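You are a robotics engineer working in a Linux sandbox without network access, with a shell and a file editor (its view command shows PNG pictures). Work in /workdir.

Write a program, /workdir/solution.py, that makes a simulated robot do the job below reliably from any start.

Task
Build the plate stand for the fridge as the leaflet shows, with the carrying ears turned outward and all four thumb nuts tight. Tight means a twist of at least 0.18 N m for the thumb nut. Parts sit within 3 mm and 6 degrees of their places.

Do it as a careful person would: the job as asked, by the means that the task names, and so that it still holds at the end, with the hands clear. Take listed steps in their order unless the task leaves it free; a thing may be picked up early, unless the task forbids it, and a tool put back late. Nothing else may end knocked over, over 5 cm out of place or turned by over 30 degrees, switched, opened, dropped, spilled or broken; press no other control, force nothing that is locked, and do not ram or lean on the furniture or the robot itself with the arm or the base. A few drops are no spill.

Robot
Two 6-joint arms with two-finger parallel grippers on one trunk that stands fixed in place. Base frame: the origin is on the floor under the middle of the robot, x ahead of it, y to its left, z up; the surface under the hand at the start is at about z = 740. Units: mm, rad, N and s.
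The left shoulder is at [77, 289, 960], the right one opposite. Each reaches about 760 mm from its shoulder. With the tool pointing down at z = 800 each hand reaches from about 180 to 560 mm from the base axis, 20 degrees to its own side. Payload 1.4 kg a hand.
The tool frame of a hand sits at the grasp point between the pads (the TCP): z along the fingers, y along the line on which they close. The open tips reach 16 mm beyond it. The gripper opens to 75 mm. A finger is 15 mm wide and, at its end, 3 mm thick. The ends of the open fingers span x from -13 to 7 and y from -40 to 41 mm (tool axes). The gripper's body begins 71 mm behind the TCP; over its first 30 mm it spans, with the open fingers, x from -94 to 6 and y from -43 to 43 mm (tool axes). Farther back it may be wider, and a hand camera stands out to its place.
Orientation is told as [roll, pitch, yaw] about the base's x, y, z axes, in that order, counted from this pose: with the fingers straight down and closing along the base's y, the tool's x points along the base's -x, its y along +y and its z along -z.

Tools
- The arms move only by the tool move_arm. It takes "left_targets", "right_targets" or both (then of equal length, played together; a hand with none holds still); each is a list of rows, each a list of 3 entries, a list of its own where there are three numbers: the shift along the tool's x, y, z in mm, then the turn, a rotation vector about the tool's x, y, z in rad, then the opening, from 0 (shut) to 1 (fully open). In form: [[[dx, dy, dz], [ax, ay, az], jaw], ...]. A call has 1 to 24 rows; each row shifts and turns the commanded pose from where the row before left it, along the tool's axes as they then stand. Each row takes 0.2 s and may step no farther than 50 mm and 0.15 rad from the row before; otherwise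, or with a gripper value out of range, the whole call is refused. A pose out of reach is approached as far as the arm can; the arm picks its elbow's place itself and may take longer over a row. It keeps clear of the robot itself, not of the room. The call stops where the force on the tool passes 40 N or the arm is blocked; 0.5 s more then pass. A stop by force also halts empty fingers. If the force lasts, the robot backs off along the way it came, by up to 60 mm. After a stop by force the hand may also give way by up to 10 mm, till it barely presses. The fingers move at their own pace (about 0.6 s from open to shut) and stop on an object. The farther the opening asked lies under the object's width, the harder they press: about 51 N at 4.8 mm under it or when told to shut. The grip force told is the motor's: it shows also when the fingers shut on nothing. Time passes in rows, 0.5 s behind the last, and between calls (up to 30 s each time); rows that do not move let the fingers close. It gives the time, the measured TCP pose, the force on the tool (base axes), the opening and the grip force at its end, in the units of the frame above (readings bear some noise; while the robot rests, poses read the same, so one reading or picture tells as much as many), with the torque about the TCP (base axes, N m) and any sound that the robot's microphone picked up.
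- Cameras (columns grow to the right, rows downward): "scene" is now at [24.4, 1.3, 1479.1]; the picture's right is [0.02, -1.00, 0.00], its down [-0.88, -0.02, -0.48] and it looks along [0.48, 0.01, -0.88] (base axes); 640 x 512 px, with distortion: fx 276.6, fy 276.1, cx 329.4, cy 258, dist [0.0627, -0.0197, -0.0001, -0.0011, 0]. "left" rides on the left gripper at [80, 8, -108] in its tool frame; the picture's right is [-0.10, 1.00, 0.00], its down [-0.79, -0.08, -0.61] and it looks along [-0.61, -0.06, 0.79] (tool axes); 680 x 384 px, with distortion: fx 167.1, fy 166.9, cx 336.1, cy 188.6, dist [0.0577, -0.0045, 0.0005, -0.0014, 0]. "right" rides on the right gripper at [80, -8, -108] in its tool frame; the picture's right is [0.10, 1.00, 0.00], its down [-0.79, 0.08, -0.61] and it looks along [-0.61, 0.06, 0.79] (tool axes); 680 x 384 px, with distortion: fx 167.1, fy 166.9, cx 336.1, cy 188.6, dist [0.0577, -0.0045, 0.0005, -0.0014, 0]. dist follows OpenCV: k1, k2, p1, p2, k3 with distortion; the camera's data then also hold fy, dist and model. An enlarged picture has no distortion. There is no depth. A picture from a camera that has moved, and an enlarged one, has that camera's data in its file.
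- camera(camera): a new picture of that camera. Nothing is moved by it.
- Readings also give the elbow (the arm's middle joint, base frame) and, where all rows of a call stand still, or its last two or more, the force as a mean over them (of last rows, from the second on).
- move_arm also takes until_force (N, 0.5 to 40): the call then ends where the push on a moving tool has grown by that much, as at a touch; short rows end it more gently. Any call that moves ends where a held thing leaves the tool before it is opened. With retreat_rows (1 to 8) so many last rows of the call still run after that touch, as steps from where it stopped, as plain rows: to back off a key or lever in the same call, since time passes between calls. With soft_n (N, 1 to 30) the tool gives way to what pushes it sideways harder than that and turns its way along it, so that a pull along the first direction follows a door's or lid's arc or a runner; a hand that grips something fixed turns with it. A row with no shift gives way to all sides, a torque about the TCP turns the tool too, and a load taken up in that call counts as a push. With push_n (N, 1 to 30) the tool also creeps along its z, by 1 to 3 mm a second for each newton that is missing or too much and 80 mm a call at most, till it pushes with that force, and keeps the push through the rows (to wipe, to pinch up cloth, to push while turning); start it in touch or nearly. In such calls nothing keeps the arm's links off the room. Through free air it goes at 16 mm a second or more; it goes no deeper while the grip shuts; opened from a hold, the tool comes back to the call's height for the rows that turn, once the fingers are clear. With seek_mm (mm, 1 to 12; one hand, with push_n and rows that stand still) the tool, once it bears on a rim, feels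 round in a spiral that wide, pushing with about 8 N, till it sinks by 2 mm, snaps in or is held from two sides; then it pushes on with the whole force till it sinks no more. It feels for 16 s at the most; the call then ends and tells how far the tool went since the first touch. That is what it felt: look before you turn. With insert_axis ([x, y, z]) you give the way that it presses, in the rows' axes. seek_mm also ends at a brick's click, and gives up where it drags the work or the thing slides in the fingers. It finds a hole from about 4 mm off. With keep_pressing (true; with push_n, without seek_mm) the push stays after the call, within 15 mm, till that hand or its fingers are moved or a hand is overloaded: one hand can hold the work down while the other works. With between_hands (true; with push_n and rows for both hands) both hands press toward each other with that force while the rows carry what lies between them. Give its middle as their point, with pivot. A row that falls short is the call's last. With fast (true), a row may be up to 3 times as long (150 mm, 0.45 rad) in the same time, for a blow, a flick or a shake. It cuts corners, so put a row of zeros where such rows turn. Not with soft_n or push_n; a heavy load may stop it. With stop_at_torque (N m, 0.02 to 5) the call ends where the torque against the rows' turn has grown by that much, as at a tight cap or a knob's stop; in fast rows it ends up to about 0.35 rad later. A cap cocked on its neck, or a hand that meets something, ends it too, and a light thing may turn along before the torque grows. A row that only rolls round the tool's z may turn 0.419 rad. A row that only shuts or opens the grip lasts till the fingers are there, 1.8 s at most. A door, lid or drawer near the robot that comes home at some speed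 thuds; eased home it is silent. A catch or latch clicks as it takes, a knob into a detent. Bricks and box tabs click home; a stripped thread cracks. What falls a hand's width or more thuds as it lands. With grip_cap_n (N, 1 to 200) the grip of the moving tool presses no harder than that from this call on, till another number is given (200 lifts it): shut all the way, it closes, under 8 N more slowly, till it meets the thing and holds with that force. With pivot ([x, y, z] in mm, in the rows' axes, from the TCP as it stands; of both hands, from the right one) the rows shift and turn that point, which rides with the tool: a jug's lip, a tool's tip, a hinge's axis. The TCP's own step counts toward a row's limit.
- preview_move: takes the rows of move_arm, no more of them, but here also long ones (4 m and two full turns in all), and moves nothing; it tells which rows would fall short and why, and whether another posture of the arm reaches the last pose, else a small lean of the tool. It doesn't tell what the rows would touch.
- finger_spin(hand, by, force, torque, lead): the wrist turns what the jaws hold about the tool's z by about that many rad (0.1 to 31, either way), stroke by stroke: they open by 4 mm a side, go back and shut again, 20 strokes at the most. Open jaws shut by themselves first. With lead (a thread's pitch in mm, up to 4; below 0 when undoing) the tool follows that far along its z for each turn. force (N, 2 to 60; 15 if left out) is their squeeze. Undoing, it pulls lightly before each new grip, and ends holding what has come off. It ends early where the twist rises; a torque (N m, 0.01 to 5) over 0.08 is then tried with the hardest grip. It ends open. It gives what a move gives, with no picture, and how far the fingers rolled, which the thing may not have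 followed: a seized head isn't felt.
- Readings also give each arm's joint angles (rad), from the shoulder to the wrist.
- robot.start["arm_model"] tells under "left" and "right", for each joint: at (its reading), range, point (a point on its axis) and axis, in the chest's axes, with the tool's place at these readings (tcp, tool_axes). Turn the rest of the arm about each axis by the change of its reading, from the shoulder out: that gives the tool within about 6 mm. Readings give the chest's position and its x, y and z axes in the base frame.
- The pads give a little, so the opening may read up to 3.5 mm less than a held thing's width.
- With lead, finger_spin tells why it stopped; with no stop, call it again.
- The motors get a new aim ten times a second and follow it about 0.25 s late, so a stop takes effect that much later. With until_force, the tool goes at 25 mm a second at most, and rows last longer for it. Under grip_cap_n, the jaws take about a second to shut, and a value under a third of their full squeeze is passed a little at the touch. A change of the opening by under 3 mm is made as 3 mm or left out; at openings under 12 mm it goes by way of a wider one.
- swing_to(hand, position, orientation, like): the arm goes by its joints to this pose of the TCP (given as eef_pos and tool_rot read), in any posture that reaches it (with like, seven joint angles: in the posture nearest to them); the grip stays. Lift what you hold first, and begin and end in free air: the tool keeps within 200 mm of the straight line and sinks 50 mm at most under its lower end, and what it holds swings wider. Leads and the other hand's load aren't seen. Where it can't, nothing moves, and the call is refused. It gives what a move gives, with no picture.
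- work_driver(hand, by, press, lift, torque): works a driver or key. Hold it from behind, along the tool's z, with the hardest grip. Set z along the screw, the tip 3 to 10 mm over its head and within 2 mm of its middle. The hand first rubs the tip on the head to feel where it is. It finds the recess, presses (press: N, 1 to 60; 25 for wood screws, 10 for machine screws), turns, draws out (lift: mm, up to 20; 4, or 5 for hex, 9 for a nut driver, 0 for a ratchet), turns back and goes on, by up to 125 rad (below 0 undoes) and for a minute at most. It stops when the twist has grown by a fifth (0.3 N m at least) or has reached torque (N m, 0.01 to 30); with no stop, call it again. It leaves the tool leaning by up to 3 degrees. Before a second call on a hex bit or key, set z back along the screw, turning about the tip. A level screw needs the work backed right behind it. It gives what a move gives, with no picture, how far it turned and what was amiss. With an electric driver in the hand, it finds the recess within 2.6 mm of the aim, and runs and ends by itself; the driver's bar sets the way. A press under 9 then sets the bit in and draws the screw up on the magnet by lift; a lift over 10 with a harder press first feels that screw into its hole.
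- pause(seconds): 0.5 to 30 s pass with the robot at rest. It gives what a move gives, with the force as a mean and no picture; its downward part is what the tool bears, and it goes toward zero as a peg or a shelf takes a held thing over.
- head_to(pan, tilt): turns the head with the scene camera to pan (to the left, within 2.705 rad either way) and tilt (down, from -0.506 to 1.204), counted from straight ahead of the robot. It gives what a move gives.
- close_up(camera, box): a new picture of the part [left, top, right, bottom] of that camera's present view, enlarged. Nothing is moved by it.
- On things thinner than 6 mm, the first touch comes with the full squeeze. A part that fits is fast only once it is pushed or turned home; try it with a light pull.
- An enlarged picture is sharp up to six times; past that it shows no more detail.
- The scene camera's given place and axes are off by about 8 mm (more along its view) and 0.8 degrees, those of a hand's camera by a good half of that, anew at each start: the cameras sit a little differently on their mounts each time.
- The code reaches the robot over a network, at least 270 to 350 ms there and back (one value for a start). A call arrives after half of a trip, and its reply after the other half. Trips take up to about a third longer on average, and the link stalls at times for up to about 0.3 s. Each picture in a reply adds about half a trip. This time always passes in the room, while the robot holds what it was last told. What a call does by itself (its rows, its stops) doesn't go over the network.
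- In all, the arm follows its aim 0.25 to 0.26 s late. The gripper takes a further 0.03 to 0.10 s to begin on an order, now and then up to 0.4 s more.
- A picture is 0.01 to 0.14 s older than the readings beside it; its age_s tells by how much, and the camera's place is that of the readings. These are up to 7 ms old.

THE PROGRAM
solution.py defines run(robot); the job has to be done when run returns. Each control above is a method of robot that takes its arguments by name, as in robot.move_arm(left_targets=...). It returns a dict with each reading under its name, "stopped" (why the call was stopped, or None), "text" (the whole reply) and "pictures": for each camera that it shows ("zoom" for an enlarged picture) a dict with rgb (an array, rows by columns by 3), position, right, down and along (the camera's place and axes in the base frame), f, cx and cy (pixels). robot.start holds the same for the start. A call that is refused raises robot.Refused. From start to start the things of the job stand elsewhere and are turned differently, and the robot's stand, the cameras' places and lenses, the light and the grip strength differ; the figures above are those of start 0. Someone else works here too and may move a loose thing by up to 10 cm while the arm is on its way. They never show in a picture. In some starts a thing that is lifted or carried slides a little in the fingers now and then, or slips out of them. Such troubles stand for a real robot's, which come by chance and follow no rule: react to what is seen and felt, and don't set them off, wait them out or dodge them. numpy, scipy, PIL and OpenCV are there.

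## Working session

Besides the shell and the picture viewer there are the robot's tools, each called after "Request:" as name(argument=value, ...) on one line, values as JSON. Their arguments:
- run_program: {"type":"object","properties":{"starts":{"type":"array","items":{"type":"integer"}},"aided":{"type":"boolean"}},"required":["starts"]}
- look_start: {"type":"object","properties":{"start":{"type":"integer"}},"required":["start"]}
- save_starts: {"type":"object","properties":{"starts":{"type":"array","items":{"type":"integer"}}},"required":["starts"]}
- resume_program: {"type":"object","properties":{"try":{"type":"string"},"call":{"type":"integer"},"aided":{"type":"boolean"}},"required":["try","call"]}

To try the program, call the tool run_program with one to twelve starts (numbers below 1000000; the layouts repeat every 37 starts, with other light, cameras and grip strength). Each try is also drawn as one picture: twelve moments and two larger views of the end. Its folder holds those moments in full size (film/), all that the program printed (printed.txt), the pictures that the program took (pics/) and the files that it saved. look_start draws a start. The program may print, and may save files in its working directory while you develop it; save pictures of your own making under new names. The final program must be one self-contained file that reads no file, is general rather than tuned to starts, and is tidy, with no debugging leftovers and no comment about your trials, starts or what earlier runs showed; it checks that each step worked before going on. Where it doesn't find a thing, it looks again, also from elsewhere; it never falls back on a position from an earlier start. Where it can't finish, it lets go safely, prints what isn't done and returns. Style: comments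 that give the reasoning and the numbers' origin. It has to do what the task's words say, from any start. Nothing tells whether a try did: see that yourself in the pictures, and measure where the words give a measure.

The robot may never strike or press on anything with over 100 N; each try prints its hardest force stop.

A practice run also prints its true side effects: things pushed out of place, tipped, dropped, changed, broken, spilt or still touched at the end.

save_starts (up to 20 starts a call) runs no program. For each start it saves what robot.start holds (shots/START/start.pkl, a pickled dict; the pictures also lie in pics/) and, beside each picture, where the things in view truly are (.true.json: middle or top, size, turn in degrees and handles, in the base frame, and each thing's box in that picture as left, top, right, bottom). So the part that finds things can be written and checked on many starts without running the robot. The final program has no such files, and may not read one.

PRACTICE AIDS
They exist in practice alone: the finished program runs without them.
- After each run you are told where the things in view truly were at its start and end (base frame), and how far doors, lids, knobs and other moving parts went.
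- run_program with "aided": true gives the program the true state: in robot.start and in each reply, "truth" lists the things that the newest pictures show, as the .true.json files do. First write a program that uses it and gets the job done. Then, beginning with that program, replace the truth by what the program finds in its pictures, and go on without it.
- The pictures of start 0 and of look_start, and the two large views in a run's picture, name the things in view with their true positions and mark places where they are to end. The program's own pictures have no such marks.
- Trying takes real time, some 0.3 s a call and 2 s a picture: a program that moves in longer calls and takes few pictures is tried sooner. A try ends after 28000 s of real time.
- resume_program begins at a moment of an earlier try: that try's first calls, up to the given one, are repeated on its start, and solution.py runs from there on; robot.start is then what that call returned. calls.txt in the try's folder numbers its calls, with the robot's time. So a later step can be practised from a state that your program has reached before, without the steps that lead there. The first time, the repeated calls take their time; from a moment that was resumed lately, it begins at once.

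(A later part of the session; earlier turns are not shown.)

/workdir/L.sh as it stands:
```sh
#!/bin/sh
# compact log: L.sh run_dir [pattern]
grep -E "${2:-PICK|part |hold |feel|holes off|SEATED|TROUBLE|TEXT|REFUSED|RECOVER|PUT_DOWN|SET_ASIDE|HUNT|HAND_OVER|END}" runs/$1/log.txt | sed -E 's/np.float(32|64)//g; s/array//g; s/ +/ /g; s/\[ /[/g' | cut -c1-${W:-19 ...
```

```bash
cd /workdir && sed -n 283,565p p/80_job.py
```

```text
        novelty = -norm(q - np.median(q, axis=0), axis=1)
        while len(chosen) < 4:
            chosen.append(novelty.argmax())
            novelty = norm((q[:, None] - q[chosen]) * [2, 2, 2, 1, 1, 0.5], axis=2).min(1)
        for k in sorted(chosen, key=lambda k: T[k, 2, 2]):
            self.go(arm, T[k], FULL)
            pictures.append(self.rig.snap(arm.side, lens["f"] * np.array([-1, -1, 1, 0.13]) + [lens["cx"], lens["cy"]] * 2))
            self.see_stand(arm, self.rig.hand_view(arm, pictures[-1]))
        self.cal.saw_fingertips(arm.side, pictures, arm.opening)

    # ---- the base

    def bring_stand_near(self):
        """Carries the base to where every nut can be reached from straight above."""
        while overreach(self.arms, self.cal.stand()) > 8:
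            here = self.cal.stand()
            for goal, blockers in itertools.islice(stand_goals(self.chart, self.parts, self.arms, here), 30):
                plan = carry_plan(self.chart, [p.thing for p in self.parts if p not in blockers], self.group, self.arms, here, goal)
                if plan:
                    break
            else:
                # With fewer parts about, there may be a way later on.
                return
            # Next to the finished stand, a part may be out of any hand's way.
            built = [(STAND.body, goal)] + [(kind.body, goal @ Y) for kind, places in STEPS for Y in places]
            blockers += [p for p in self.parts if norm(p.centre - goal[:3, 3]) < 330 and p not in blockers
                         and not can_take(Room(self.chart, built), self.arms, p) and can_take(self.room(without=p), self.arms, p)]
            if blockers:
                self.set_aside(blockers[0], [(STAND.body, X) for X in carried(here, goal, 0, (0.5, 1))])
            else:
                self.carry_stand(goal, *plan)
                self.survey()

    def carry_stand(self, goal, lift, holds):
        for arm, (hold, before, _) in holds.items():
            self.go(arm, self.cal.stand() @ before, 22)
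            stand = self.see_stand(arm)
            self.approach(arm, stand @ hold)
            self.rig.set_jaws({arm: 0})
            if not 5 < arm.opening < 11:
                raise Trouble("a hand has missed its rod")
        here = self.cal.stand()
        rows = max(norm((goal - here)[:3, 3]), 130 * angle_between(here, goal)) / 9
        up = eased(lift / 8)
        way = np.array([*(shift(z=s * lift) @ here for s in up), *carried(here, goal, lift, eased(rows)),
                        *(shift(z=(1 - s) * lift) @ goal for s in up)])
        try:
            self.rig.follow({arm: arm.solve(way @ hold) for arm, (hold, _, _) in holds.items()})
        except Trouble:
            # Stopped on the way: it is set down where it is.
            poses = [arm.pose @ inv(hold) for arm, (hold, _, _) in holds.items()]
            x, y, z = np.mean(poses, axis=0)[:3, 3]
            goal = shift(x, y, TABLE) @ turn(2, yaw_of(sum(poses)))
            way = np.array([shift(z=(1 - s) * (z - TABLE)) @ goal for s in up])
            self.rig.follow({arm: arm.solve(way @ hold) for arm, (hold, _, _) in holds.items()})
        finally:
            self.cal.move_stand(goal, 15)
            for arm, (_, _, after) in holds.items():
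                arm.way_out = goal @ after
        self.rig.set_jaws({arm: 22 for arm in holds})
        for arm in holds:
            self.straight(arm, arm.way_out)
            self.travel(arm, park_pose(arm))

    # ---- parts

    def choose(self, kind, places):
        """The loose part of a kind that is easiest to bring to one of the places, the arm for it, and the way on."""
        options = []
        for part in self.parts:
            if part.kind is kind:
                room = self.room(without=part)
                options.append((part, room, {arm: takes(room, arm, part, kind.grips).cost for arm in self.arms}))
        options = [o for o in options if np.isfinite(list(o[2].values())).any()]
        options.sort(key=lambda o: np.min(list(o[2].values())) + 3 * (1 - o[0].good))
        best = np.inf, None
        for part, room, take in options:
            onward = Onward(room, self.arms, kind, self.cal.stand(), places)
            if min((take[arm] + onward.cost[arm]).min() for arm in self.arms) > Onward.EASY:
                onward.allow_stops(self.shelves(kind))
            for arm in self.arms:
                if (take[arm] + onward.cost[arm]).min() < best[0]:
                    best = (take[arm] + onward.cost[arm]).min(), (part, arm, onward)
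            if best[0] < Onward.EASY + Onward.STOP:
                break
        return best[1]

    def shelves(self, kind):
        """Places on the stand where a part can be put down for the other hand: for nuts, the upper bars."""
        bars = [Y for k, Y in self.seated if k is BAR and Y[2, 3] > LOWER_BARS + 10]
        return [Part(kind, self.cal.stand() @ Y @ shift(z=11)) for Y in bars if kind is NUT]

    def pick(self, arm, part, onward):
        """Takes a part by the grip that costs least, with `onward` counted in for each."""
        grips, tried = part.kind.grips, []
        for _ in range(5):
            take = takes(self.room(without=part), arm, part, grips, tried=tried)
            g = (take.cost + onward).argmin()
            if np.isinf(take.cost[g] + onward[g]):
                raise Trouble(f"the {part.kind.name} can't be taken as it lies")
            plan, opening = take[g], grips[g].span + 14
            if tried and apart(plan["before"], arm.pose) < 30:
                break
            self.go(arm, plan["before"], opening)
            self.failed.append(plan["tool"])
            if not behind_plate(arm, arm.pose, part.centre):
                self.see_part(arm, part)
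            tried.append(self.failed.pop())
        else:
            raise Trouble(f"the {part.kind.name} looks different from each side")
        arm.jaw = opening
        self.failed.append(plan["tool"])
        part.close = self.surveyed = False
        self.approach(arm, plan["tool"])
        self.rig.set_jaws({arm: 0})
        self.parts.remove(part)
        self.has_taken(arm, part, grips[g], plan["tool"])
        arm.way_out = shift(z=LIFT) @ plan["tool"]
        self.straight(arm, arm.way_out, 10)
        self.see_hold(arm)
        self.failed.pop()

    def has_taken(self, arm, part, grip, aimed):
        """Notes how a part is held: the jaws centre it and set it square, but leave the hand's other errors."""
        arm.part, arm.grip = part, grip
        arm.hold = grip.held @ twist(untwist(inv(aimed) @ arm.pose) * [1, 0, 1, 0, 1, 0])
        # One that is taken askew may not be free to turn till it is lifted.
        self.check_hold(arm, grip.span - grip.width)

    def hand_over(self, giver, onward):
        """Passes a part to the other hand in the air; that turns it over if need be."""
        taker, part = self.rig.other(giver), giver.part
        X, grip, hold = meeting(self.chart, self.stand_things() + self.loose(), giver, onward)
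        self.go(giver, X @ giver.hold)
        giver.way_out = None
        self.see_hold(giver)
        X = giver.pose @ inv(giver.hold)
        self.travel(taker, X @ hold @ shift(z=-BACK), grip.width + 14)
        for back in (25, 0):
            view = self.rig.look(taker, put(X, part.kind.corners), 130)
            fit = find_in_air(view, part.kind, X, hand_at(giver.pose, giver.opening))
            if fit.good < LIKELY:
                raise Trouble(f"the {taker.side} hand doesn't see the {part.kind.name} that is held out")
            X = fit.X
            self.straight(taker, X @ hold @ shift(z=-back), 8, free=back > 0)
        self.rig.set_jaws({taker: 0})
        self.has_taken(taker, part, grip, X @ hold)
        taker.way_out = None
        self.let_go(giver, giver.pose @ shift(z=-BACK))
        self.see_hold(taker)

    def let_go(self, arm, before):
        part, opening = arm.part, arm.grip.width + 9
        self.rig.set_jaws({arm: opening})
        arm.part, arm.way_out = None, before
        self.straight(arm, before, 12)
        return part

    def best_stop(self, arm, stops):
        """How to put the held part on the stop that costs least, of some (spot, cost from there); or None."""
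        room, grip, best = self.room(), arm.grip.as_held(arm.hold), (np.inf, None)
        for spot, rest in stops:
            down = takes(room, arm, spot, [grip], letting_go=True)
            if down.cost[0] + rest < best[0]:
                best = down.cost[0] + rest, down[0]
        return best[1]

    def put_down(self, arm, stops):
        plan = self.best_stop(arm, stops)
        if plan is None:
            raise Trouble(f"there is no place to put the {arm.part.kind.name} down")
        self.go(arm, shift(z=LIFT) @ plan["tool"])
        self.see_hold(arm)
        T = plan["part"] @ arm.grip.release @ arm.hold
        self.straight(arm, shift(z=6) @ T, 10, free=True)
        # A millimetre too deep, so that it surely stands; the arm gives.
        self.straight(arm, shift(z=-1) @ T, 4)
        part = self.let_go(arm, plan["before"] @ inv(plan["tool"]) @ T)
        self.parts.append(Part(part.kind, plan["part"]))

    def set_aside(self, part, keep_free):
        """Puts a part that is in the way somewhere else."""
        room = self.room(without=part)
        places = spots(Room(self.chart, self.stand_things() + self.loose() + keep_free), part.kind, 30)
        options = []
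        for arm in self.arms:
            onward = np.min([takes(room, arm, place, part.kind.grips, True).cost for place in places], axis=0)
            options.append(((takes(room, arm, part, part.kind.grips).cost + onward).min(), arm, onward))
        _, arm, onward = min(options, key=lambda o: o[0])
        self.pick(arm, part, onward)
        self.put_down(arm, [(place, 0.0) for place in places])

    def shove(self, part):
        """Pushes a part along the table to where it can be taken, and finds it again. False if there is no way."""
        # A sleeve that stands would only topple, or be forced against its peg.
        plan = np.ptp(put(part.X, part.kind.corners)[:, 2]) < 50 and shove_plan(self.room(without=part), self.arms, part)
        if not plan:
            return False
        arm, poses, X = plan
        self.go(arm, poses[0], SHOVE_GAP)
        self.failed.append(poses[1])
        self.straight(arm, poses[1], 10)
        part.X, part.good, part.close, self.surveyed = X, LIKELY, False, False
        self.rig.follow({arm: arm.sweep(arm.solve(np.array(poses[2:-1])))})
        arm.way_out = poses[-1]
        self.straight(arm, poses[-1])
        self.look_closer(part.kind, part.centre)
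        return True

    def in_the_way(self, part):
        """A loose part that can be taken, and has to go before this one can; or None."""
        def free(p, without):
            return can_take(Room(self.chart, self.stand_things() + [q.thing for q in self.parts if q not in without]), self.arms, p)

        near = sorted((p for p in self.parts if 0 < norm(p.centre - part.centre) < 280), key=lambda p: norm(p.centre - part.centre))
        if not free(part, [part, *near]):
            return None
        for p in near[::-1]:
            if free(part, [part, *(q for q in near if q is not p)]):
                near.remove(p)
        return next((p for p in near if free(p, [p])), None)

    def make_available(self, kind):
        """When no part of a kind can be taken: looks closer at one, clears the way to one, shifts one, or looks for more."""
        if not self.surveyed:
            return self.survey()
        stuck = [part for part in self.parts if part.kind is kind]
        for part in stuck:
            if not part.close and not any(norm(part.centre - place) < 20 for place in self.searched):
                self.searched.append(part.centre)
                return self.look_closer(kind, part.centre)
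        for part in stuck:
            blocker = self.in_the_way(part)
            if blocker:
                return self.set_aside(blocker, [(part.kind.body, shift(x, y) @ part.X) for x in (-180, -90, 0) for y in (-60, 0, 60)])
        if any(self.shove(part) for part in stuck if part.close):
            return None
        if sum(part.close for part in stuck) == self.wanted[kind] or not self.hunt(kind):
            self.ghosts, self.searched = [], []
            for part in stuck:
                part.close = False
            raise Trouble(f"no {kind.name} can be found and taken")

    def advance(self, kind, places):
        """Brings one part to one of the open places, or a stop nearer to it."""
        if self.started is not None:
            return self.screw_anew()
        places = self.open_places(kind, places)
        if not places:
            return None
        self.bring_stand_near()
        chosen = self.choose(kind, places)
        if chosen is None:
            return self.make_available(kind)
        part, arm, onward = chosen
        self.pick(arm, part, onward.cost[arm])
        for _ in range(2):
            room, grip = self.room(), arm.grip.as_held(arm.hold)
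            way = min((fits(room, arm, kind, self.cal.stand(), place, [grip]) for place in places), key=lambda way: way.cost[0])
            if way.cost[0] < 3 * Onward.EASY:
                self.failed.append(way[0]["part"] @ arm.hold)
                self.seat(arm, way[0])
                return self.failed.pop()
            onward.allow_stops(self.shelves(kind))
            if not self.best_stop(arm, onward.stops):
                onward.add_stops(arm, grip)
            if self.best_stop(arm, onward.stops):
                break
            self.hand_over(arm, onward.in_one_hand[self.rig.other(arm)])
            arm = self.rig.other(arm)
        self.put_down(arm, onward.stops)

    def feel_down(self, arm, X, radius):
        """Lowers the held part to X and circles there, so that its holes find the rods if it bears on them."""
        swing = radius / ROD_X * (len(arm.part.kind.holes) > 1)
        poses = [shift(z=z) @ X for z in (7, 4, 2)]
        for k, size in enumerate(np.interp(range(15), (0, 4, 11, 14), (0.3, 1, 1, 0))):
            aside = radius * size * np.array([np.cos(k), np.sin(k)])
            poses.append(shift(*aside) @ X @ turn(2, 0.7 * swing * size * np.sin(1.5 * k)))
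        path = arm.solve(np.array(poses) @ arm.hold)
        if np.isnan(path).any():
            raise Trouble(f"the {arm.side} hand's way is out of reach")
        self.rig.follow({arm: path})
```

```bash
cd /workdir && echo == 27; W=200 ./L.sh 031_start27 "TROUBLE|CLOSER|STOCK|SHOVE|PICK|HAND_OVER|SEATED NOT|END|Traceback|HUNT|SET_ASIDE|PUT_DOWN|TIGHTEN|part thumb" | awk -F'[][ ]' '$2>480' | tail -70; echo == 32;  grep -A22 "ARITH" runs/031_start32/log.txt | head -40
```

```text
== 27
[511 t1463] PICK right thumb nut [262.7 -195.32 755.85]
[514 t1472] part thumb nut [262.16 -195.69 752.81] moved [-0.54 -0.36 -3.03] tilt 1 0.90 
[567 t1629] TEXT TIGHTEN most 0.30 at 1.60 [121.09 46.68 177.55]
[570 t1634] PICK left thumb nut [150.39 498.42 752.41]
[573 t1660] TROUBLE in see_part the thumb nut isn't where it was [0.04 0. 0.11 0.11 0.12 0.11]
[577 t1667] PICK right thumb nut [188.47 -272.73 756.11]
[579 t1703] part thumb nut [186.96 -273.07 756.26] moved [-1.51 -0.35 0.15] tilt 9 0.83 
[584 t1712] PUT_DOWN
[590 t1730] PICK left thumb nut [305.75 2.16 922.5 ]
[595 t1745] part thumb nut [306.89 3.51 922.29] moved [1.13 1.36 -0.21] tilt 1 0.90 
[658 t1918] TEXT TIGHTEN most 0.12 at 1.40 [-118.79 44.56 178.51]
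[673 t1953] TEXT TIGHTEN most 0.36 at 1.25 [-119.61 44.3 177.89]
[676 t1957] PICK right thumb nut [167.97 -497.01 752.24]
[681 t1975] TROUBLE in see_part the thumb nut isn't where it was [0.05 0.02 0.02 0.01 0.03 0.55]
[685 t1981] PICK right thumb nut [184.53 -202.12 753.51]
[691 t2012] HAND_OVER
[691 t2012] TROUBLE in hand_over the thumb nut can't be passed from hand to hand [0.25 0.54 0.54 0.54 0.53 0.38]
[695 t2030] PUT_DOWN
[701 t2048] PICK right thumb nut [184.53 -202.12 753.51]
[707 t2069] PUT_DOWN
[714 t2098] PICK left thumb nut [306.72 2.33 922.5 ]
[720 t2116] TROUBLE in see_part the thumb nut isn't where it was [0.25 0.23 0.13 0.24 0.24 0.15]
[725 t2125] PICK right thumb nut [167.97 -497.06 752.23]
[727 t2146] TROUBLE in see_part the thumb nut isn't where it was [0.06 0.02 0.08 0.05 0.03 0.04]
[731 t2153] PICK left thumb nut [150.84 499. 752.4 ]
[733 t2172] TROUBLE in see_part the thumb nut isn't where it was [0.04 0. 0.31 0.11 0.11 0.1 ]
[737 t2178] HUNT
[741 t2192] CLOSER [495. 0. 740.] []
[744 t2204] CLOSER [200. -320. 740.] []
[748 t2219] CLOSER [200. -160. 740.] []
[751 t2230] CLOSER [345. 0. 740.] []
[754 t2242] CLOSER [495. -160. 740.] []
[757 t2253] CLOSER [495. 160. 740.] []
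[760 t2263] CLOSER [345. -320. 740.] []
[762 t2268] CLOSER [345. -160. 740.] []
[765 t2279] CLOSER [660. 0. 740.] []
[767 t2285] CLOSER [345. 160. 740.] []
[770 t2294] CLOSER [200. -480. 740.] []
[772 t2300] CLOSER [660. -160. 740.] []
[775 t2309] CLOSER [660. 160. 740.] []
[778 t2319] CLOSER [200. 0. 740.] []
[782 t2333] CLOSER [345. -480. 740.] []
[784 t2337] CLOSER [495. -320. 740.] []
[788 t2350] CLOSER [200. 160. 740.] []
[791 t2361] CLOSER [495. 320. 740.] []
[793 t2366] CLOSER [345. 320. 740.] []
[796 t2374] CLOSER [660. -320. 740.] []
[799 t2385] CLOSER [660. 320. 740.] []
[802 t2395] CLOSER [495. -480. 740.] []
[805 t2405] CLOSER [200. 320. 740.] []
[807 t2411] CLOSER [495. 480. 740.] []
[811 t2418] CLOSER [345. 480. 740.] []
[814 t2427] CLOSER [660. -480. 740.] []
[817 t2438] CLOSER [660. 480. 740.] []
[819 t2443] CLOSER [200. 480. 740.] [('th', 128, 427, 754, 95, 0.85)]
[819 t2443] PICK left thumb nut [128.77 427.73 754.25]
[826 t2466] TROUBLE in pick the thumb nut isn't in the hand as it should be [0.11 0.74 0.29 0.54 0.63 0.67]
[832 t2476] PICK right thumb nut [344.92 -161.31 762.84]
[834 t2497] part thumb nut [330.32 -170.05 758.48] moved [-14.6 -8.74 -4.36] tilt 18 0.71 
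[836 t2501] TROUBLE in see_part the thumb nut isn't where it was [0.21 0.2 0.34 0.28 0.21 0.26]
[840 t2508] PICK right thumb nut [345.51 -159.37 762.1 ]
[842 t2525] TROUBLE in see_part the thumb nut isn't where it was [0.32 0.37 0.28 0.29 0.36 0.34]
[846 t2536] HUNT
[846 t2536] TROUBLE in make_available no thumb nut can be found and taken [0.26 0.26 0.4 0.22 0.49 0.39]
[849 t2536] PICK left thumb nut [150.7 499.18 752.39]
[851 t2557] TROUBLE in see_part the thumb nut isn't where it was [0.04 0.03 0.3 0.1 0.06 0.06]
[855 t2564] PICK right thumb nut [167.93 -497.11 752.26]
[857 t2585] TROUBLE in see_part the thumb nut isn't where it was [0.04 0.04 0.04 0.03 0.03 0.03]
[857 t2585] TROUBLE GIVE UP the thumb nut isn't where it was
[861 t2593] END cpu 846 338 pics
== 32
[438 t1114]   TROUBLE ARITH Traceback (most recent call last):
  File "solution.py", line 2848, in g
    try: r = f(s, *a, **k)
             ~^^^^^^^^^^^^
  File "solution.py", line 2232, in bring_stand_near
    plan = carry_plan(self.chart, [p.thing for p in self.parts if p not in blockers], self.group, self.arms, here, goal)
  File "solution.py", line 1920, in carry_plan
    (cost_a, qa, poses_a), (cost_b, qb, poses_b) = best_holds(arms[0], rod), best_holds(arms[1], opposite)
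                                                   ~~~~~~~~~~^^^^^^^^^^^^^^
  File "solution.py", line 1905, in best_holds
    G, cost = shift(*rod) @ np.array([G for G, _ in grips]), np.array([c for _, c in grips])
              ~~~~~~~~~~~~^~~~~~~~~~~~~~~~~~~~~~~~~~~~~~~~~
ValueError: matmul: Input operand 1 has a mismatch in its core dimension 0, with gufunc signature (n?,k),(k,m?)->(n?,m?) (size 0 is different from 4)

[438 t1114]   TROUBLE in bring_stand_near matmul: Input operand 1 has a mismatch in its core dimension 0, with gufunc signature (n?,k),(k,m?)->(n?,m?) (size 0 is different from 4) [0.17 0.15 0.28 0.23 0.29 0.63]
[438 t1114] RECOVER
[441 t1114]   survey [352.6  -82.07] -178  [('th', 259, 79, 748, 5, 0.95), ('th', 376, -180, 755, 2, 0.86), ('th', 349, -403, 753, 58, 0.82), ('th', 462, -202, 755, 1, 0.78)]
[441 t1114] STATE saved; cpu 397
[441 t1114]  PICK right thumb nut [259.49  79.37 748.07]
[443 t1184]   travel right [266.32  78.15 825.26] off [-1.16 -2.97 -1.79]
[444 t1184]   part thumb nut [257.79  80.54 746.07] moved [-1.7   1.17 -2.  ] tilt 3 0.91 
[445 t1187]   straight [261.46  78.07 787.77] off [ 0.19 -1.37 -0.37] 0.5 deg F [ 0.9  2.5 -0.1]
[446 t1189]   straight [258.44  80.43 758.55] off [ 0.31 -0.03 -0.01] 0.2 deg F [ 0.6 -0.8  0.8]
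--
[580 t1627]   TROUBLE ARITH Traceback (most recent call last):
  File "solution.py", line 2848, in g
    try: r = f(s, *a, **k)
             ~^^^^^^^^^^^^
  File "solution.py", line 2232, in bring_stand_near
    plan = carry_plan(self.chart, [p.thing for p in self.parts if p not in blockers], self.group, self.arms, here, goal)
  File "solution.py", line 1920, in carry_plan
    (cost_a, qa, poses_a), (cost_b, qb, poses_b) = best_holds(arms[0], rod), best_holds(arms[1], opposite)
                                                   ~~~~~~~~~~^^^^^^^^^^^^^^
  File "solution.py", line 1905, in best_holds
    G, cost = shift(*rod) @ np.array([G for G, _ in grips]), np.array([c for _, c in grips])
              ~~~~~~~~~~~~^~~~~~~~~~~~~~~~~~~~~~~~~~~~~~~~~
ValueError: matmul: Input operand 1 has a mismatch in its core dimension 0, with gufunc signature (n?,k),(k,m?)->(n?,m?) (size 0 is different from 4)

[580 t1627]   TROUBLE in bring_stand_near matmul: Input operand 1 has a mismatch in its core dimension 0, with gufunc signature (n?,k),(k,m?)->(n?,m?) (size 0 is different from 4) [0.56 0.74 0.74]
[580 t1627] RECOVER
```

```bash
cd /workdir && echo == 31; W=200 ./L.sh 031_start31 "TROUBLE|CLOSER|STOCK|SHOVE|PICK|HAND_OVER|SEATED NOT|END|Traceback|HUNT|SET_ASIDE|PUT_DOWN|TIGHTEN|part bar" | awk -F'[][ ]' '$2>150' | head -70; echo == 36; W=220 ./L.sh 031_start36 "TROUBLE|CLOSER|STOCK|SHOVE|PICK|HAND_OVER|SEATED NOT|END|Traceback|HUNT|SET_ASIDE|PUT_DOWN|TIGHTEN|part thumb|hold " | awk -F'[][ ]' '$2>590'
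```

```text
== 31
[155 t451] PICK left bar [422.7 369.49 763.22]
[157 t487] part bar [420.07 370.7 762.31] moved [-2.62 1.22 -0.91] tilt 0 0.96 
[187 t615] CLOSER [366.08 359.7 761.71] [('ba', 365, 361, 761, 0, 0.98), ('ba', 528, 391, 763, 0, 0.95), ('ba', 471, 380, 760, 0, 0.86)]
[187 t615] TEXT SHOVE bar [365.49 361.21 761.54]
[193 t663] CLOSER [378.32 364.91 753.5 ] [('ba', 382, 362, 761, 0, 0.98), ('ba', 528, 391, 763, 0, 0.95), ('ba', 471, 381, 760, 0, 0.87)]
[193 t663] TEXT SHOVED True [382.17 362.41 761.7 ]
[197 t697] TEXT SHOVE bar [382.17 362.41 761.7 ]
[203 t748] CLOSER [393.81 367.8 753.5 ] [('ba', 528, 391, 763, 0, 0.95), ('ba', 471, 381, 760, 0, 0.87), ('ba', 397, 367, 754, 21, 0.79)]
[203 t748] TEXT SHOVED True [397.32 367.06 754.67]
[207 t779] TEXT SHOVE bar [528.97 391.98 763.21]
[214 t834] CLOSER [542.28 393.01 753.5 ] [('ba', 471, 381, 760, 0, 0.87), ('ba', 397, 367, 754, 21, 0.79), ('ba', 535, 392, 757, 16, 0.79)]
[214 t834] TEXT SHOVED True [535.39 392.28 757.72]
[218 t864] TEXT SHOVE bar [471.91 381.86 760.97]
[224 t912] CLOSER [459.29 450.72 753.5 ] [('ba', 473, 435, 766, 0, 0.92), ('ba', 397, 367, 754, 21, 0.79), ('ba', 541, 398, 759, 1, 0.79)]
[224 t912] TEXT SHOVED True [473.76 435.18 766.11]
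[228 t944] TEXT SHOVE bar [473.76 435.18 766.11]
[234 t992] CLOSER [487.08 435.99 753.5 ] [('ba', 394, 360, 764, 1, 0.8), ('ba', 538, 398, 756, 2, 0.79), ('ba', 469, 442, 759, 18, 0.75)]
[234 t992] TEXT SHOVED True [469.2 442.22 759.09]
[238 t1025] TEXT SHOVE bar [394.68 360.89 764.91]
[238 t1025] TEXT SHOVED False [394.68 360.89 764.91]
[238 t1025] TEXT SHOVE bar [538.5 398.75 756.76]
[244 t1073] CLOSER [550.59 396.47 753.5 ] [('ba', 466, 446, 766, 5, 0.98), ('ba', 552, 391, 756, 3, 0.9), ('ba', 394, 360, 764, 1, 0.8)]
[244 t1073] TEXT SHOVED True [552.41 391.7 756.65]
[248 t1105] TEXT SHOVE bar [466.63 446.38 766.65]
[248 t1105] TEXT SHOVED False [466.63 446.38 766.65]
[248 t1105] TEXT SHOVE bar [552.41 391.7 756.65]
[254 t1153] CLOSER [563.97 387.31 753.5 ] [('ba', 466, 446, 766, 5, 0.98), ('ba', 568, 385, 756, 4, 0.9), ('ba', 394, 360, 764, 1, 0.8)]
[254 t1153] TEXT SHOVED True [568.05 385.62 756.92]
[258 t1181] TEXT SHOVE bar [466.63 446.38 766.65]
[258 t1181] TEXT SHOVED False [466.63 446.38 766.65]
[258 t1181] TEXT SHOVE bar [568.05 385.62 756.92]
[264 t1232] CLOSER [578.36 379.17 753.5 ] [('ba', 467, 446, 766, 6, 0.98), ('ba', 591, 388, 753, 22, 0.83), ('ba', 394, 360, 764, 1, 0.8)]
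[264 t1232] TEXT SHOVED True [591.32 388.19 753.26]
[268 t1261] TEXT SHOVE bar [467.2 446.69 766.51]
[268 t1261] TEXT SHOVED False [467.2 446.69 766.51]
[268 t1261] TEXT SHOVE bar [591.32 388.19 753.26]
[274 t1308] CLOSER [682.79 507.08 745.5 ] [('ba', 467, 446, 766, 6, 0.98), ('ba', 394, 360, 764, 1, 0.8), ('ba', 619, 449, 749, 1, 0.74)]
[274 t1308] TEXT SHOVED True [682.79 507.08 745.5 ]
[278 t1343] TEXT SHOVE bar [467.2 446.69 766.51]
[278 t1343] TEXT SHOVED False [467.2 446.69 766.51]
[278 t1343] TEXT SHOVE bar [394.68 360.89 764.91]
[284 t1393] CLOSER [367.87 338.4 753.5 ] [('ba', 467, 446, 766, 6, 0.98), ('ba', 619, 449, 749, 1, 0.74), ('ba', 361, 348, 749, 9, 0.72)]
[284 t1393] TEXT SHOVED True [361.81 348.93 749.82]
[288 t1424] TEXT SHOVE bar [467.2 446.69 766.51]
[294 t1475] CLOSER [478.62 442.36 753.5 ] [('ba', 363, 344, 762, 1, 0.85), ('ba', 624, 461, 750, 1, 0.82), ('ba', 476, 454, 754, 19, 0.82)]
[294 t1475] TEXT SHOVED True [476.53 454.68 754.73]
[298 t1503] TEXT SHOVE bar [363.44 344.5 762.63]
[304 t1554] CLOSER [374.32 350.57 753.5 ] [('ba', 379, 349, 758, 1, 0.95), ('ba', 624, 461, 750, 1, 0.82), ('ba', 476, 454, 754, 19, 0.82)]
[304 t1554] TEXT SHOVED True [379.79 349.88 758.99]
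[308 t1588] TEXT SHOVE bar [379.79 349.88 758.99]
[314 t1637] CLOSER [389.28 357.47 753.5 ] [('ba', 385, 357, 759, 1, 0.95), ('ba', 624, 461, 750, 1, 0.82), ('ba', 476, 454, 754, 19, 0.82)]
[314 t1637] TEXT SHOVED True [385.98 357.09 759.16]
[318 t1671] TEXT SHOVE bar [385.98 357.09 759.16]
[324 t1720] CLOSER [396.65 363.65 753.5 ] [('ba', 386, 359, 752, 18, 0.83), ('ba', 624, 461, 750, 1, 0.82), ('ba', 476, 454, 754, 19, 0.82)]
[324 t1720] TEXT SHOVED True [386.97 359.39 752.73]
[328 t1754] TEXT SHOVE bar [386.97 359.39 752.73]
[334 t1804] CLOSER [397.66 365.86 753.5 ] [('ba', 624, 461, 750, 1, 0.82), ('ba', 476, 454, 754, 19, 0.82), ('ba', 383, 360, 751, 6, 0.74)]
[334 t1804] TEXT SHOVED True [383.81 360.69 751.99]
[338 t1838] TEXT SHOVE bar [624.5 461.99 750.67]
[344 t1885] CLOSER [690.27 438.05 745.5 ] [('ba', 476, 454, 754, 19, 0.82), ('ba', 676, 427, 747, 4, 0.8), ('ba', 383, 360, 751, 6, 0.74)]
[344 t1885] TEXT SHOVED True [676.32 427.84 747.18]
[348 t1920] TEXT SHOVE bar [476.53 454.68 754.73]
[356 t1972] CLOSER [490.01 454.57 753.5 ] [('ba', 387, 357, 762, 1, 0.86), ('ba', 479, 462, 760, 15, 0.8), ('ba', 676, 427, 747, 4, 0.8)]
[356 t1972] TEXT SHOVED True [479.39 462.48 760.3 ]
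[356 t1972] TROUBLE GIVE UP the bar gets no nearer to its place
[360 t1978] END cpu 2130 147 pics
== 36
[593 t1596] PICK right thumb nut [478.25 -66.96 752.54]
[596 t1615] TROUBLE in see_part the thumb nut isn't where it was [0.01 0.01 0.1 0.04 0.05 0.03]
[600 t1622] HUNT
[603 t1660] CLOSER [200. -160. 740.] [('th', 323, -105, 751, 41, 0.64)]
[603 t1660] TEXT SHOVE thumb nut [323.89 -105.83 751.43]
[610 t1708] CLOSER [350.7 -128.32 755.5 ] [('th', 332, -115, 760, 68, 0.8)]
[610 t1708] TEXT SHOVED True [332.82 -115.5 760.96]
[610 t1708] PICK right thumb nut [332.82 -115.5 760.96]
[613 t1732] part thumb nut [325.7 -105.6 748.76] moved [-7.11 9.9 -12.2 ] tilt 44 0.87 
[616 t1742] part thumb nut [327.3 -104.45 749.46] moved [1.59 1.15 0.71] tilt 45 0.63 
[621 t1752] hold right 25.1 good 0.73 n 197 vs grip [-0.47 -0.15 -0.73 0. -1.12 -0.01] 
[621 t1752] PUT_DOWN
[623 t1774] TROUBLE in travel a move was stopped: stopped in row 13 (right hand): the arm was blocked (forearm on something outside); the commanded pose is now the measured one [0.72 0.72 0.73 0.72 0.39 0.7 ]
[628 t1779] PUT_DOWN
[628 t1779] TROUBLE in put_down there is no place to put the thumb nut down []
[631 t1779] PUT_DOWN
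[631 t1779] TROUBLE in put_down there is no place to put the thumb nut down []
[634 t1779] PUT_DOWN
[634 t1779] TROUBLE in put_down there is no place to put the thumb nut down []
[637 t1779] PUT_DOWN
[637 t1779] TROUBLE in put_down there is no place to put the thumb nut down []
[640 t1779] PUT_DOWN
[640 t1779] TROUBLE in put_down there is no place to put the thumb nut down []
[640 t1779] TROUBLE GIVE UP there is no place to put the thumb nut down
[643 t1779] PUT_DOWN
[643 t1779] TROUBLE in put_down there is no place to put the thumb nut down []
[643 t1779] END cpu 1010 266 pics
```

```bash
cd /workdir && sed -n 1,330p p/70_planning.py
```

```text
# ---------------------------------------------------------------------------------- planning

MARGIN = 16.0  # kept from everything on long moves: the arm trails by up to 1 cm, and things are known to 5 mm
SLACK = 0.03  # kept from the joints' ends, so that the commands can lead (rad)
BACK = 65.0  # a hand looks at a part from this far before it takes it
LIFT = 25.0  # a part goes straight up this far, off its peg or rails, before it is carried
OWN_GAP = 5.0  # kept from the mounting plate on top of all else, as the robot changes any row that would touch it
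SHOVE_GAP = 4.0  # the jaws' opening when they push a part along
HAND_BOX = np.array([(-94, -70, -150), (104, 70, TIP)])
HAND_BALLS = np.array([(-5, 0, -5, 25), (-25, 0, -45, 42), (-44, 0, -90, 62), (35, 0, -118, 25), (88, 0, -118, 32)])


def apart(A, B):
    """How far the hand's ends are moved from one tool pose to another."""
    return norm(put(A, HAND_BOX) - put(B, HAND_BOX), axis=-1).max(-1)


def hand_points(opening, dense=False):
    """The hand's corners in the tool's frame, the fingers' first; if dense, points between them too."""
    groups = [put(Y, s.corners) for s in FINGER for Y in (shift(y=opening / 2), MIRROR @ shift(y=opening / 2))]
    groups += [s.corners for s in PALM]
    if dense:
        groups = [(a + b) / 2 for g in groups for a, b in itertools.combinations_with_replacement(g, 2)]
    return np.vstack(groups)


def box_gap(box, points):
    return np.maximum(box.lo - points, points - box.hi).max(-1)


def hand_gap(points, opening):
    """How far points in the tool's frame are from the hand, at least."""
    beside = np.column_stack([points[:, 0], abs(points[:, 1]) - opening / 2, points[:, 2]])
    return np.min([(p @ s.planes[:, :3].T + s.planes[:, 3]).max(1)
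                   for p, solids in ((beside, FINGER), (points, PALM)) for s in solids], axis=0)


def arm_balls(frames):
    """Balls (n, 8, 4) that cover forearm and wrist, sized from pictures of the arm."""
    elbow, pitch, wrist, tool = (frame[..., :3, 3] for frame in frames)
    centres = [elbow + s * (pitch - elbow) for s in (0, 0.25, 0.5, 0.75, 1)]
    centres += [(pitch + wrist) / 2, wrist, put(frames[2], [(-10, 0, 60)])[..., 0, :]]
    radii = np.broadcast_to([45, 45, 45, 45, 45, 45, 55, 42], tool.shape[:-1] + (8,))
    return np.concatenate([np.stack(centres, -2), radii[..., None]], -1)


def own_gap(frames):
    """With the wrist bent and rolled far, the camera comes to the hand's own forearm."""
    camera = put(frames[3], PALM[3].corners.mean(0, keepdims=True))
    return norm(camera - arm_balls(frames)[:, 3:5, :3], axis=2).min(1) - 72


def plate_gap(arm, q, opening):
    """How far the hand keeps from the mounting plate by the joints' readings, which the robot itself goes by."""
    T = forward(arm.sign, q - arm.offsets)
    gap, near = np.full(len(T), 99.0), (T[:, 0, 3] < 350) & (T[:, 2, 3] < 1000)
    corners = put(T[near], hand_points(opening))
    edges = T[near, None, :3, 3] * (0, 1, 0) + [(PLATE.hi[0], y, z) for y in range(-144, 145, 12) for z in (PLATE.lo[2], PLATE.hi[2])]
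    edges = put(inv(T[near]), edges.clip(PLATE.lo, PLATE.hi))
    gap[near] = np.minimum(box_gap(PLATE, corners).min(1), hand_gap(edges.reshape(-1, 3), opening).reshape(edges.shape[:2]).min(1))
    return gap - OWN_GAP


def behind_plate(arm, T, point):
    """For tool poses T: whether the mounting plate hides a point on the table from the hand's camera, or nearly."""
    eye = (T @ arm.rig.cal.mounts[arm.side])[..., :3, 3]
    share = ((eye[..., 2:] - PLATE.hi[2]) / np.maximum(eye[..., 2:] - point[2], 1)).clip(0)
    return box_gap(PLATE, eye + share * (point - eye)) < 10


def put_balls(T, rows):
    return np.concatenate([put(T, rows[:, :3]), np.broadcast_to(rows[:, 3:], (*T.shape[:-2], len(rows), 1))], -1)


def arms_gap(arms, postures):
    """How far the two arms keep from each other, in postures whose arrays broadcast."""
    a, b = (np.concatenate([arm_balls(frames), put_balls(frames[3], HAND_BALLS)], -2)
            for frames in (arm.frames(q) for arm, q in zip(arms, postures)))
    a, b = a[..., :, None, :], b[..., None, :, :]
    return (norm(a[..., :3] - b[..., :3], axis=-1) - a[..., 3] - b[..., 3]).min((-1, -2))


def row_of_balls(a, b, radius=4):
    return np.insert(np.linspace(a, b, int(norm(np.subtract(a, b)) / 12)), 3, radius, axis=1)


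JOINT_WEIGHTS = np.array([1, 1, 1, 0.6, 0.5, 0.3])


def leg(a, b):
    """Postures from a (left out) to b, 25 mrad apart at most."""
    return np.linspace(a, b, 2 + int(abs(b - a).max() / 0.025))[1:]


def by_stops(stops, free):
    """The shortest free way from the first posture to the second through any of the others."""
    cost = norm((stops[:, None] - stops) * JOINT_WEIGHTS, axis=2) + 0.25
    checked = set()
    for _ in range(100):
        distance, before = dijkstra(cost, indices=1, return_predecessors=True)
        if np.isinf(distance[0]):
            break
        way = [0]
        while way[-1] != 1:
            way.append(before[way[-1]])
        # The legs at the ends are the likeliest to be blocked.
        for i, j in sorted(set(zip(way, way[1:])) - checked, key=min):
            if not free(leg(stops[i], stops[j])).all():
                cost[i, j] = cost[j, i] = np.inf
                break
            checked.add((i, j))
        else:
            return stops[way]
    return None


def by_trees(stops, free):
    """A free way from the first posture to the second, by random trees that grow from both till they meet."""
    def grow(tree, target):
        branch = min(tree, key=lambda way: norm((way[-1] - target) * JOINT_WEIGHTS))
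        steps = leg(branch[-1], target)
        count = np.r_[free(steps), False].argmin()
        if count:
            tree.append([*branch, steps[count - 1]])
        return count, count == len(steps)

    random, trees = np.random.default_rng(0), [[[end]] for end in stops[:2]]
    for _ in range(1000):
        tree, other = sorted(trees, key=lambda t: len(t) * random.random())
        near = tree[random.integers(len(tree))][-1] if random.random() < 0.8 else random.choice(stops)
        if grow(tree, near + random.normal(size=6) * random.choice((0.04, 0.1, 0.25)) / JOINT_WEIGHTS)[0] \
                and grow(other, tree[-1][-1])[1]:
            rough = trees[0][-1] + trees[1][-1][-2::-1]
            way, k = rough[:1], 0
            while k < len(rough) - 1:
                k = next((j for j in range(len(rough) - 1, k + 1, -1) if free(leg(rough[k], rough[j])).all()), k + 1)
                way.append(rough[k])
            return np.array(way)
    return None


class Room:
    """All that an arm has to keep clear of: the furniture, some things, and perhaps the other arm."""

    def __init__(self, chart, things, other=None, posture=None, failed=()):
        self.chart, self.things, self.failed = chart, things, failed
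        small = [np.zeros((3, 4))] + [balls(*thing) for thing in things]  # the tree below needs three balls at least
        if chart.leaflet is not None:
            small += [row_of_balls((x, y, TABLE), (x + LEAN * CARD, y, TABLE + CARD)) for x, y in chart.leaflet]
        # The head's mast and the shoulders, with room for the distance that the robot keeps from itself.
        self.large = np.array([(0, 0, z, 70) for z in range(850, 1400, 70)]
                              + [(60, y, z, r) for y in (300, -300) for z, r in ((880, 50), (950, 70))])
        if other is not None:
            frames = other.frames(other.q if posture is None else posture)
            small.append(np.insert(put(frames[3], hand_points(other.opening, True)), 3, 4 if posture is None else 0, axis=1))
            self.large = np.vstack([self.large, arm_balls(frames)])
        self.small = np.vstack(small)
        self.tree = cKDTree(self.small[:, :3])

    def reluctance(self, T):
        """A cost for tool poses that are like ones in which a step has failed."""
        return sum(4 * ramp(apart(T, pose), 60, 10) for pose in self.failed)

    def furniture_gap(self, points):
        """How far points are from the large balls, the leaflet and what stands beside the table."""
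        x, y, z = np.moveaxis(points, -1, 0)
        low, high = self.chart.sides
        # Beyond the table's sides there may be a wall, or someone else's things.
        gap = np.minimum(y - low, high - y) + 15
        if self.chart.leaflet is not None:
            (x0, y0), (x1, y1) = self.chart.leaflet
            before = x0 + (x1 - x0) * (y - y0) / (y1 - y0) + LEAN * (z - TABLE) - x
            gap = np.minimum(gap, np.max([before, y0 - y, y - y1, z - TABLE - CARD], axis=0))
        return np.minimum(gap, (norm(points[..., None, :] - self.large[:, :3], axis=-1) - self.large[:, 3]).min(-1))

    def ball_gap(self, rows, floor=True):
        """How far balls (n, k, 4) keep from everything, for each n."""
        centres, radii = rows[..., :3], rows[..., 3]
        distance, nearest = self.tree.query(centres, k=3)
        gap = np.min([(distance - self.small[nearest, 3]).min(-1), self.furniture_gap(centres), box_gap(PLATE, centres) - OWN_GAP], axis=0)
        if floor:
            gap = np.minimum(gap, centres[..., 2] - self.chart.height(centres))
        return (gap - radii).min(-1)

    def clearance(self, arm, q, opening, load=None, dig=0.0):
        """How far the arm in postures q (n, 6) keeps from everything, up to 30 mm; -99 out of reach.

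        The fingertips may come `dig` mm nearer to the floor than that.
        """
        out = np.full(len(q), -99.0)
        valid = arm.slack(q) > SLACK
        if not valid.any():
            return out
        frames = arm.frames(q[valid])
        T, body, corners = frames[3], arm_balls(frames), hand_points(opening)
        points = put(T, corners)
        floor = points[..., 2] - self.chart.height(points) + dig * (corners[:, 2] > -11)
        gap = np.minimum(np.minimum(floor, self.furniture_gap(points)).min(1), self.ball_gap(body[:, 2:])).clip(None, 30)
        gap = np.where(own_gap(frames) < 0, -99, np.minimum(gap, plate_gap(arm, q[valid], opening)))
        near = self.small[cKDTree(T[:, :3, 3]).query(self.small[:, :3])[0] < 210]
        local = put(inv(T), near[:, :3])
        n, m = np.nonzero(((local > HAND_BOX[0] - 35) & (local < HAND_BOX[1] + 35)).all(2) & (gap > -5)[:, None])
        np.minimum.at(gap, n, hand_gap(local[n, m], opening) - near[m, 3])
        if load is not None:
            gap = np.minimum(gap, self.ball_gap(put_balls(T, load)))
        out[valid] = gap
        return out

    def route(self, arm, goal):
        """Postures that lead to the goal posture by a free way; None if there is none."""
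        opening, load = max(arm.opening, arm.jaw), arm.load
        ends = np.array([arm.q, goal])
        poses, gaps = arm.frames(ends)[3], self.clearance(arm, ends, opening, load)
        stops = [np.r_[end[0], 0, 1.2, 0.5, np.pi / 2, roll] for end in ends for roll in (0, *ends[:, 5])]
        for T in poses:
            outward = np.r_[unit(T[:2, 3] - (60, 300 * arm.sign)), 0]
            for up, inward, pitch in itertools.product((30, 65, 105, 150, 200, 260), (0, 60, 140, -60), (0, 0.5)):
                via = twist(np.r_[0, 0, 0, pitch * np.cross(outward, UP)]) @ T
                via[:3, 3] = T[:3, 3] + up * UP - inward * outward
                stops.append(arm.solve(via))
            stops += [arm.solve(T @ shift(z=-back)) for back in (30, 70)]

        for search_way, margin, widening in ((by_stops, MARGIN, 0.2), (by_stops, MARGIN, 0.06),
                                             (by_trees, MARGIN, 0.1), (by_trees, 0.6 * MARGIN, 0.03)):
            def free(q):
                # Next to its ends a way may be as tight as they are.
                gone = apart(arm.frames(np.nan_to_num(q))[3][:, None], poses)
                needed = np.minimum(margin, (gaps.clip(-20) - 2.5 + widening * gone).min(1))
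                return self.clearance(arm, q, opening, load) >= needed

            way = search_way(np.vstack([ends, np.array(stops)[free(np.array(stops))]]), free)
            if way is not None:
                return way[1:]
        return None

    def access(self, arm, T, width, spare=7.0):
        """What it costs to bring the hand, open by `spare` mm a side, to each of the tool poses T,
        and the poses from which to do it: straight back along the fingers, or straight up."""
        cost, before = np.full(len(T), np.inf), T.copy()
        q, opening = arm.solve(T), width + 2 * spare
        gap = self.clearance(arm, q, opening, dig=9)
        index = np.flatnonzero(gap > 0)
        gap = np.minimum(gap[index], self.clearance(arm, q[index], width + spare / 2, dig=9) + 2)
        for extra, direction in ((0, -T[index, :3, 2]), (0.3, UP)):
            way = np.repeat(T[None, index], 4, 0)
            way[..., :3, 3] += np.array([0.15, 0.35, 0.65, 1])[:, None, None] * BACK * direction
            postures = arm.solve(way)
            gaps = self.clearance(arm, postures.reshape(-1, 6), opening, dig=9).reshape(4, -1)
            least = np.minimum(gap, np.minimum(gaps[:3].min(0), gaps[3] - 5))
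            reach = np.minimum(arm.slack(postures[3]), arm.slack(q[index]))
            total = np.where(least > 0, extra + (np.maximum(8 - least, 0) / 3) ** 2 + 1.5 * ramp(reach, 0.25, 0) ** 2, np.inf)
            better = total < cost[index]
            cost[index[better]], before[index[better]] = total[better], way[3, better]
        return cost, before


class Choice:
    """For one arm and each grip of a kind: the least cost, and the tool's poses that go with it."""

    def __init__(self, cost, **poses):
        """The arguments have a first axis of alternatives; the best of them is kept."""
        best, grips = cost.argmin(0), np.arange(cost.shape[1])
        self.cost = cost[best, grips]
        self.poses = {name: value[best, grips] for name, value in poses.items()}

    def __getitem__(self, g):
        return {name: value[g] for name, value in self.poses.items()}


def takes(room, arm, part, grips, letting_go=False, tried=()):
    """How an arm can take a resting part by each of the grips, or let go of one that it has put there.

    The more tool poses have been `tried` for a look, the more one like the last is preferred.
    """
    X = np.repeat((part.X @ part.kind.same)[:, None], len(grips), 1)
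    T = X @ np.array([grip.release @ grip.held if letting_go else grip.pose for grip in grips])
    cost, before = np.full(T.shape[:2], np.inf), T.copy()
    lifted = arm.slack(arm.solve(shift(z=LIFT) @ T)) > SLACK
    for span in {grip.span for grip in grips}:
        which = lifted & (T[..., 2, 2] < 0.1) & [grip.span == span for grip in grips]
        cost[which], before[which] = room.access(arm, T[which], span)
    # Rails and pegs on the mats show as clutter; a fingertip shouldn't land on any.
    for g, grip in enumerate(grips):
        tips = put(T[:, g], [(x, y * (grip.span / 2 + d), TIP) for x in (-6, 6) for y in (1, -1) for d in (2, 9)])
        cost[:, g] += 3 * (room.chart.read(room.chart.clutter, tips) & (tips[..., 2] < TABLE + 2 * MAT)).mean(1)
        # One that lands on the table or a mat too soon keeps the other from getting down beside the part.
        cost[:, g] += ((room.chart.height(tips) - tips[..., 2]).max(1).clip(1) - 1) ** 2 / 6 + grip.cost * (not letting_go)
    cost += 3 * behind_plate(arm, before, part.centre) + room.reluctance(T)
    if tried:
        cost += 1.5 * len(tried) ** 2 * ramp(apart(T, tried[-1]), 10, 40)
    return Choice(cost, part=X, tool=T, before=before)


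def board_shown(room, arm, T, stand):
    """The share of the board's rim that a hand's camera has in view when the tool is at T."""
    rim = put(stand, [(x, y, BOARD_TOP) for x in np.linspace(-135, 135, 10) for y in (-75, 75)])
    camera = T @ arm.rig.cal.mounts[arm.side]
    local = put(inv(camera), rim)
    return np.mean((abs(local[:, :2]) < local[:, 2:]).all(1) & ~hidden(camera[:3, 3], rim, room.things, -0.5))


def fits(room, arm, kind, stand, place, grips):
    """How an arm can bring a part to its place in the stand. `room` has the stand in it.

    Besides the poses it tells how high over its place the part is clear of all, and from what
    height it has to slide down the rod by itself because the hand can go no lower.
    """
    upright = kind.same[kind.same[:, 2, 2] > 0]
    X = np.repeat((stand @ place @ upright)[:, None], len(grips), 1)
    T = X @ np.array([grip.held for grip in grips])
    cost, before, (clear, drop) = np.full(T.shape[:2], np.inf), T.copy(), np.zeros((2, *T.shape[:2]))
    top = ROD_TOP - place[2, 3]
    lifts = np.r_[np.arange(0, top, 12), top + 10, top + MARGIN + 6]
    for g, grip in enumerate(grips):
        twin = next(k for k, other in enumerate(grips) if other.final == grip.final and (other.held == grip.held).all())
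        if twin < g:
            for table in (cost, T, before, clear, drop):
                table[:, g] = table[:, twin]
        if twin < g or not grip.final:
            continue
        q = arm.solve(np.array([shift(z=lift) for lift in lifts])[:, None] @ T[:, g])
        reach = arm.slack(q)
        turns = np.flatnonzero(reach[len(lifts) // 2 if kind is RING else -2] > SLACK)
        if kind is NUT:  # the wrist has to roll a quarter turn on from there
            rolled = [arm.slack(arm.solve(T[turns, g] @ turn(2, roll))) for roll in (0.5, 1.0, 1.6)]
            turns = turns[np.min(rolled, axis=0) > SLACK]
        if not len(turns):
            continue
        gaps = room.clearance(arm, q[:, turns].reshape(-1, 6), grip.width + 8).reshape(len(lifts), -1)
        for k, s in enumerate(turns):
```

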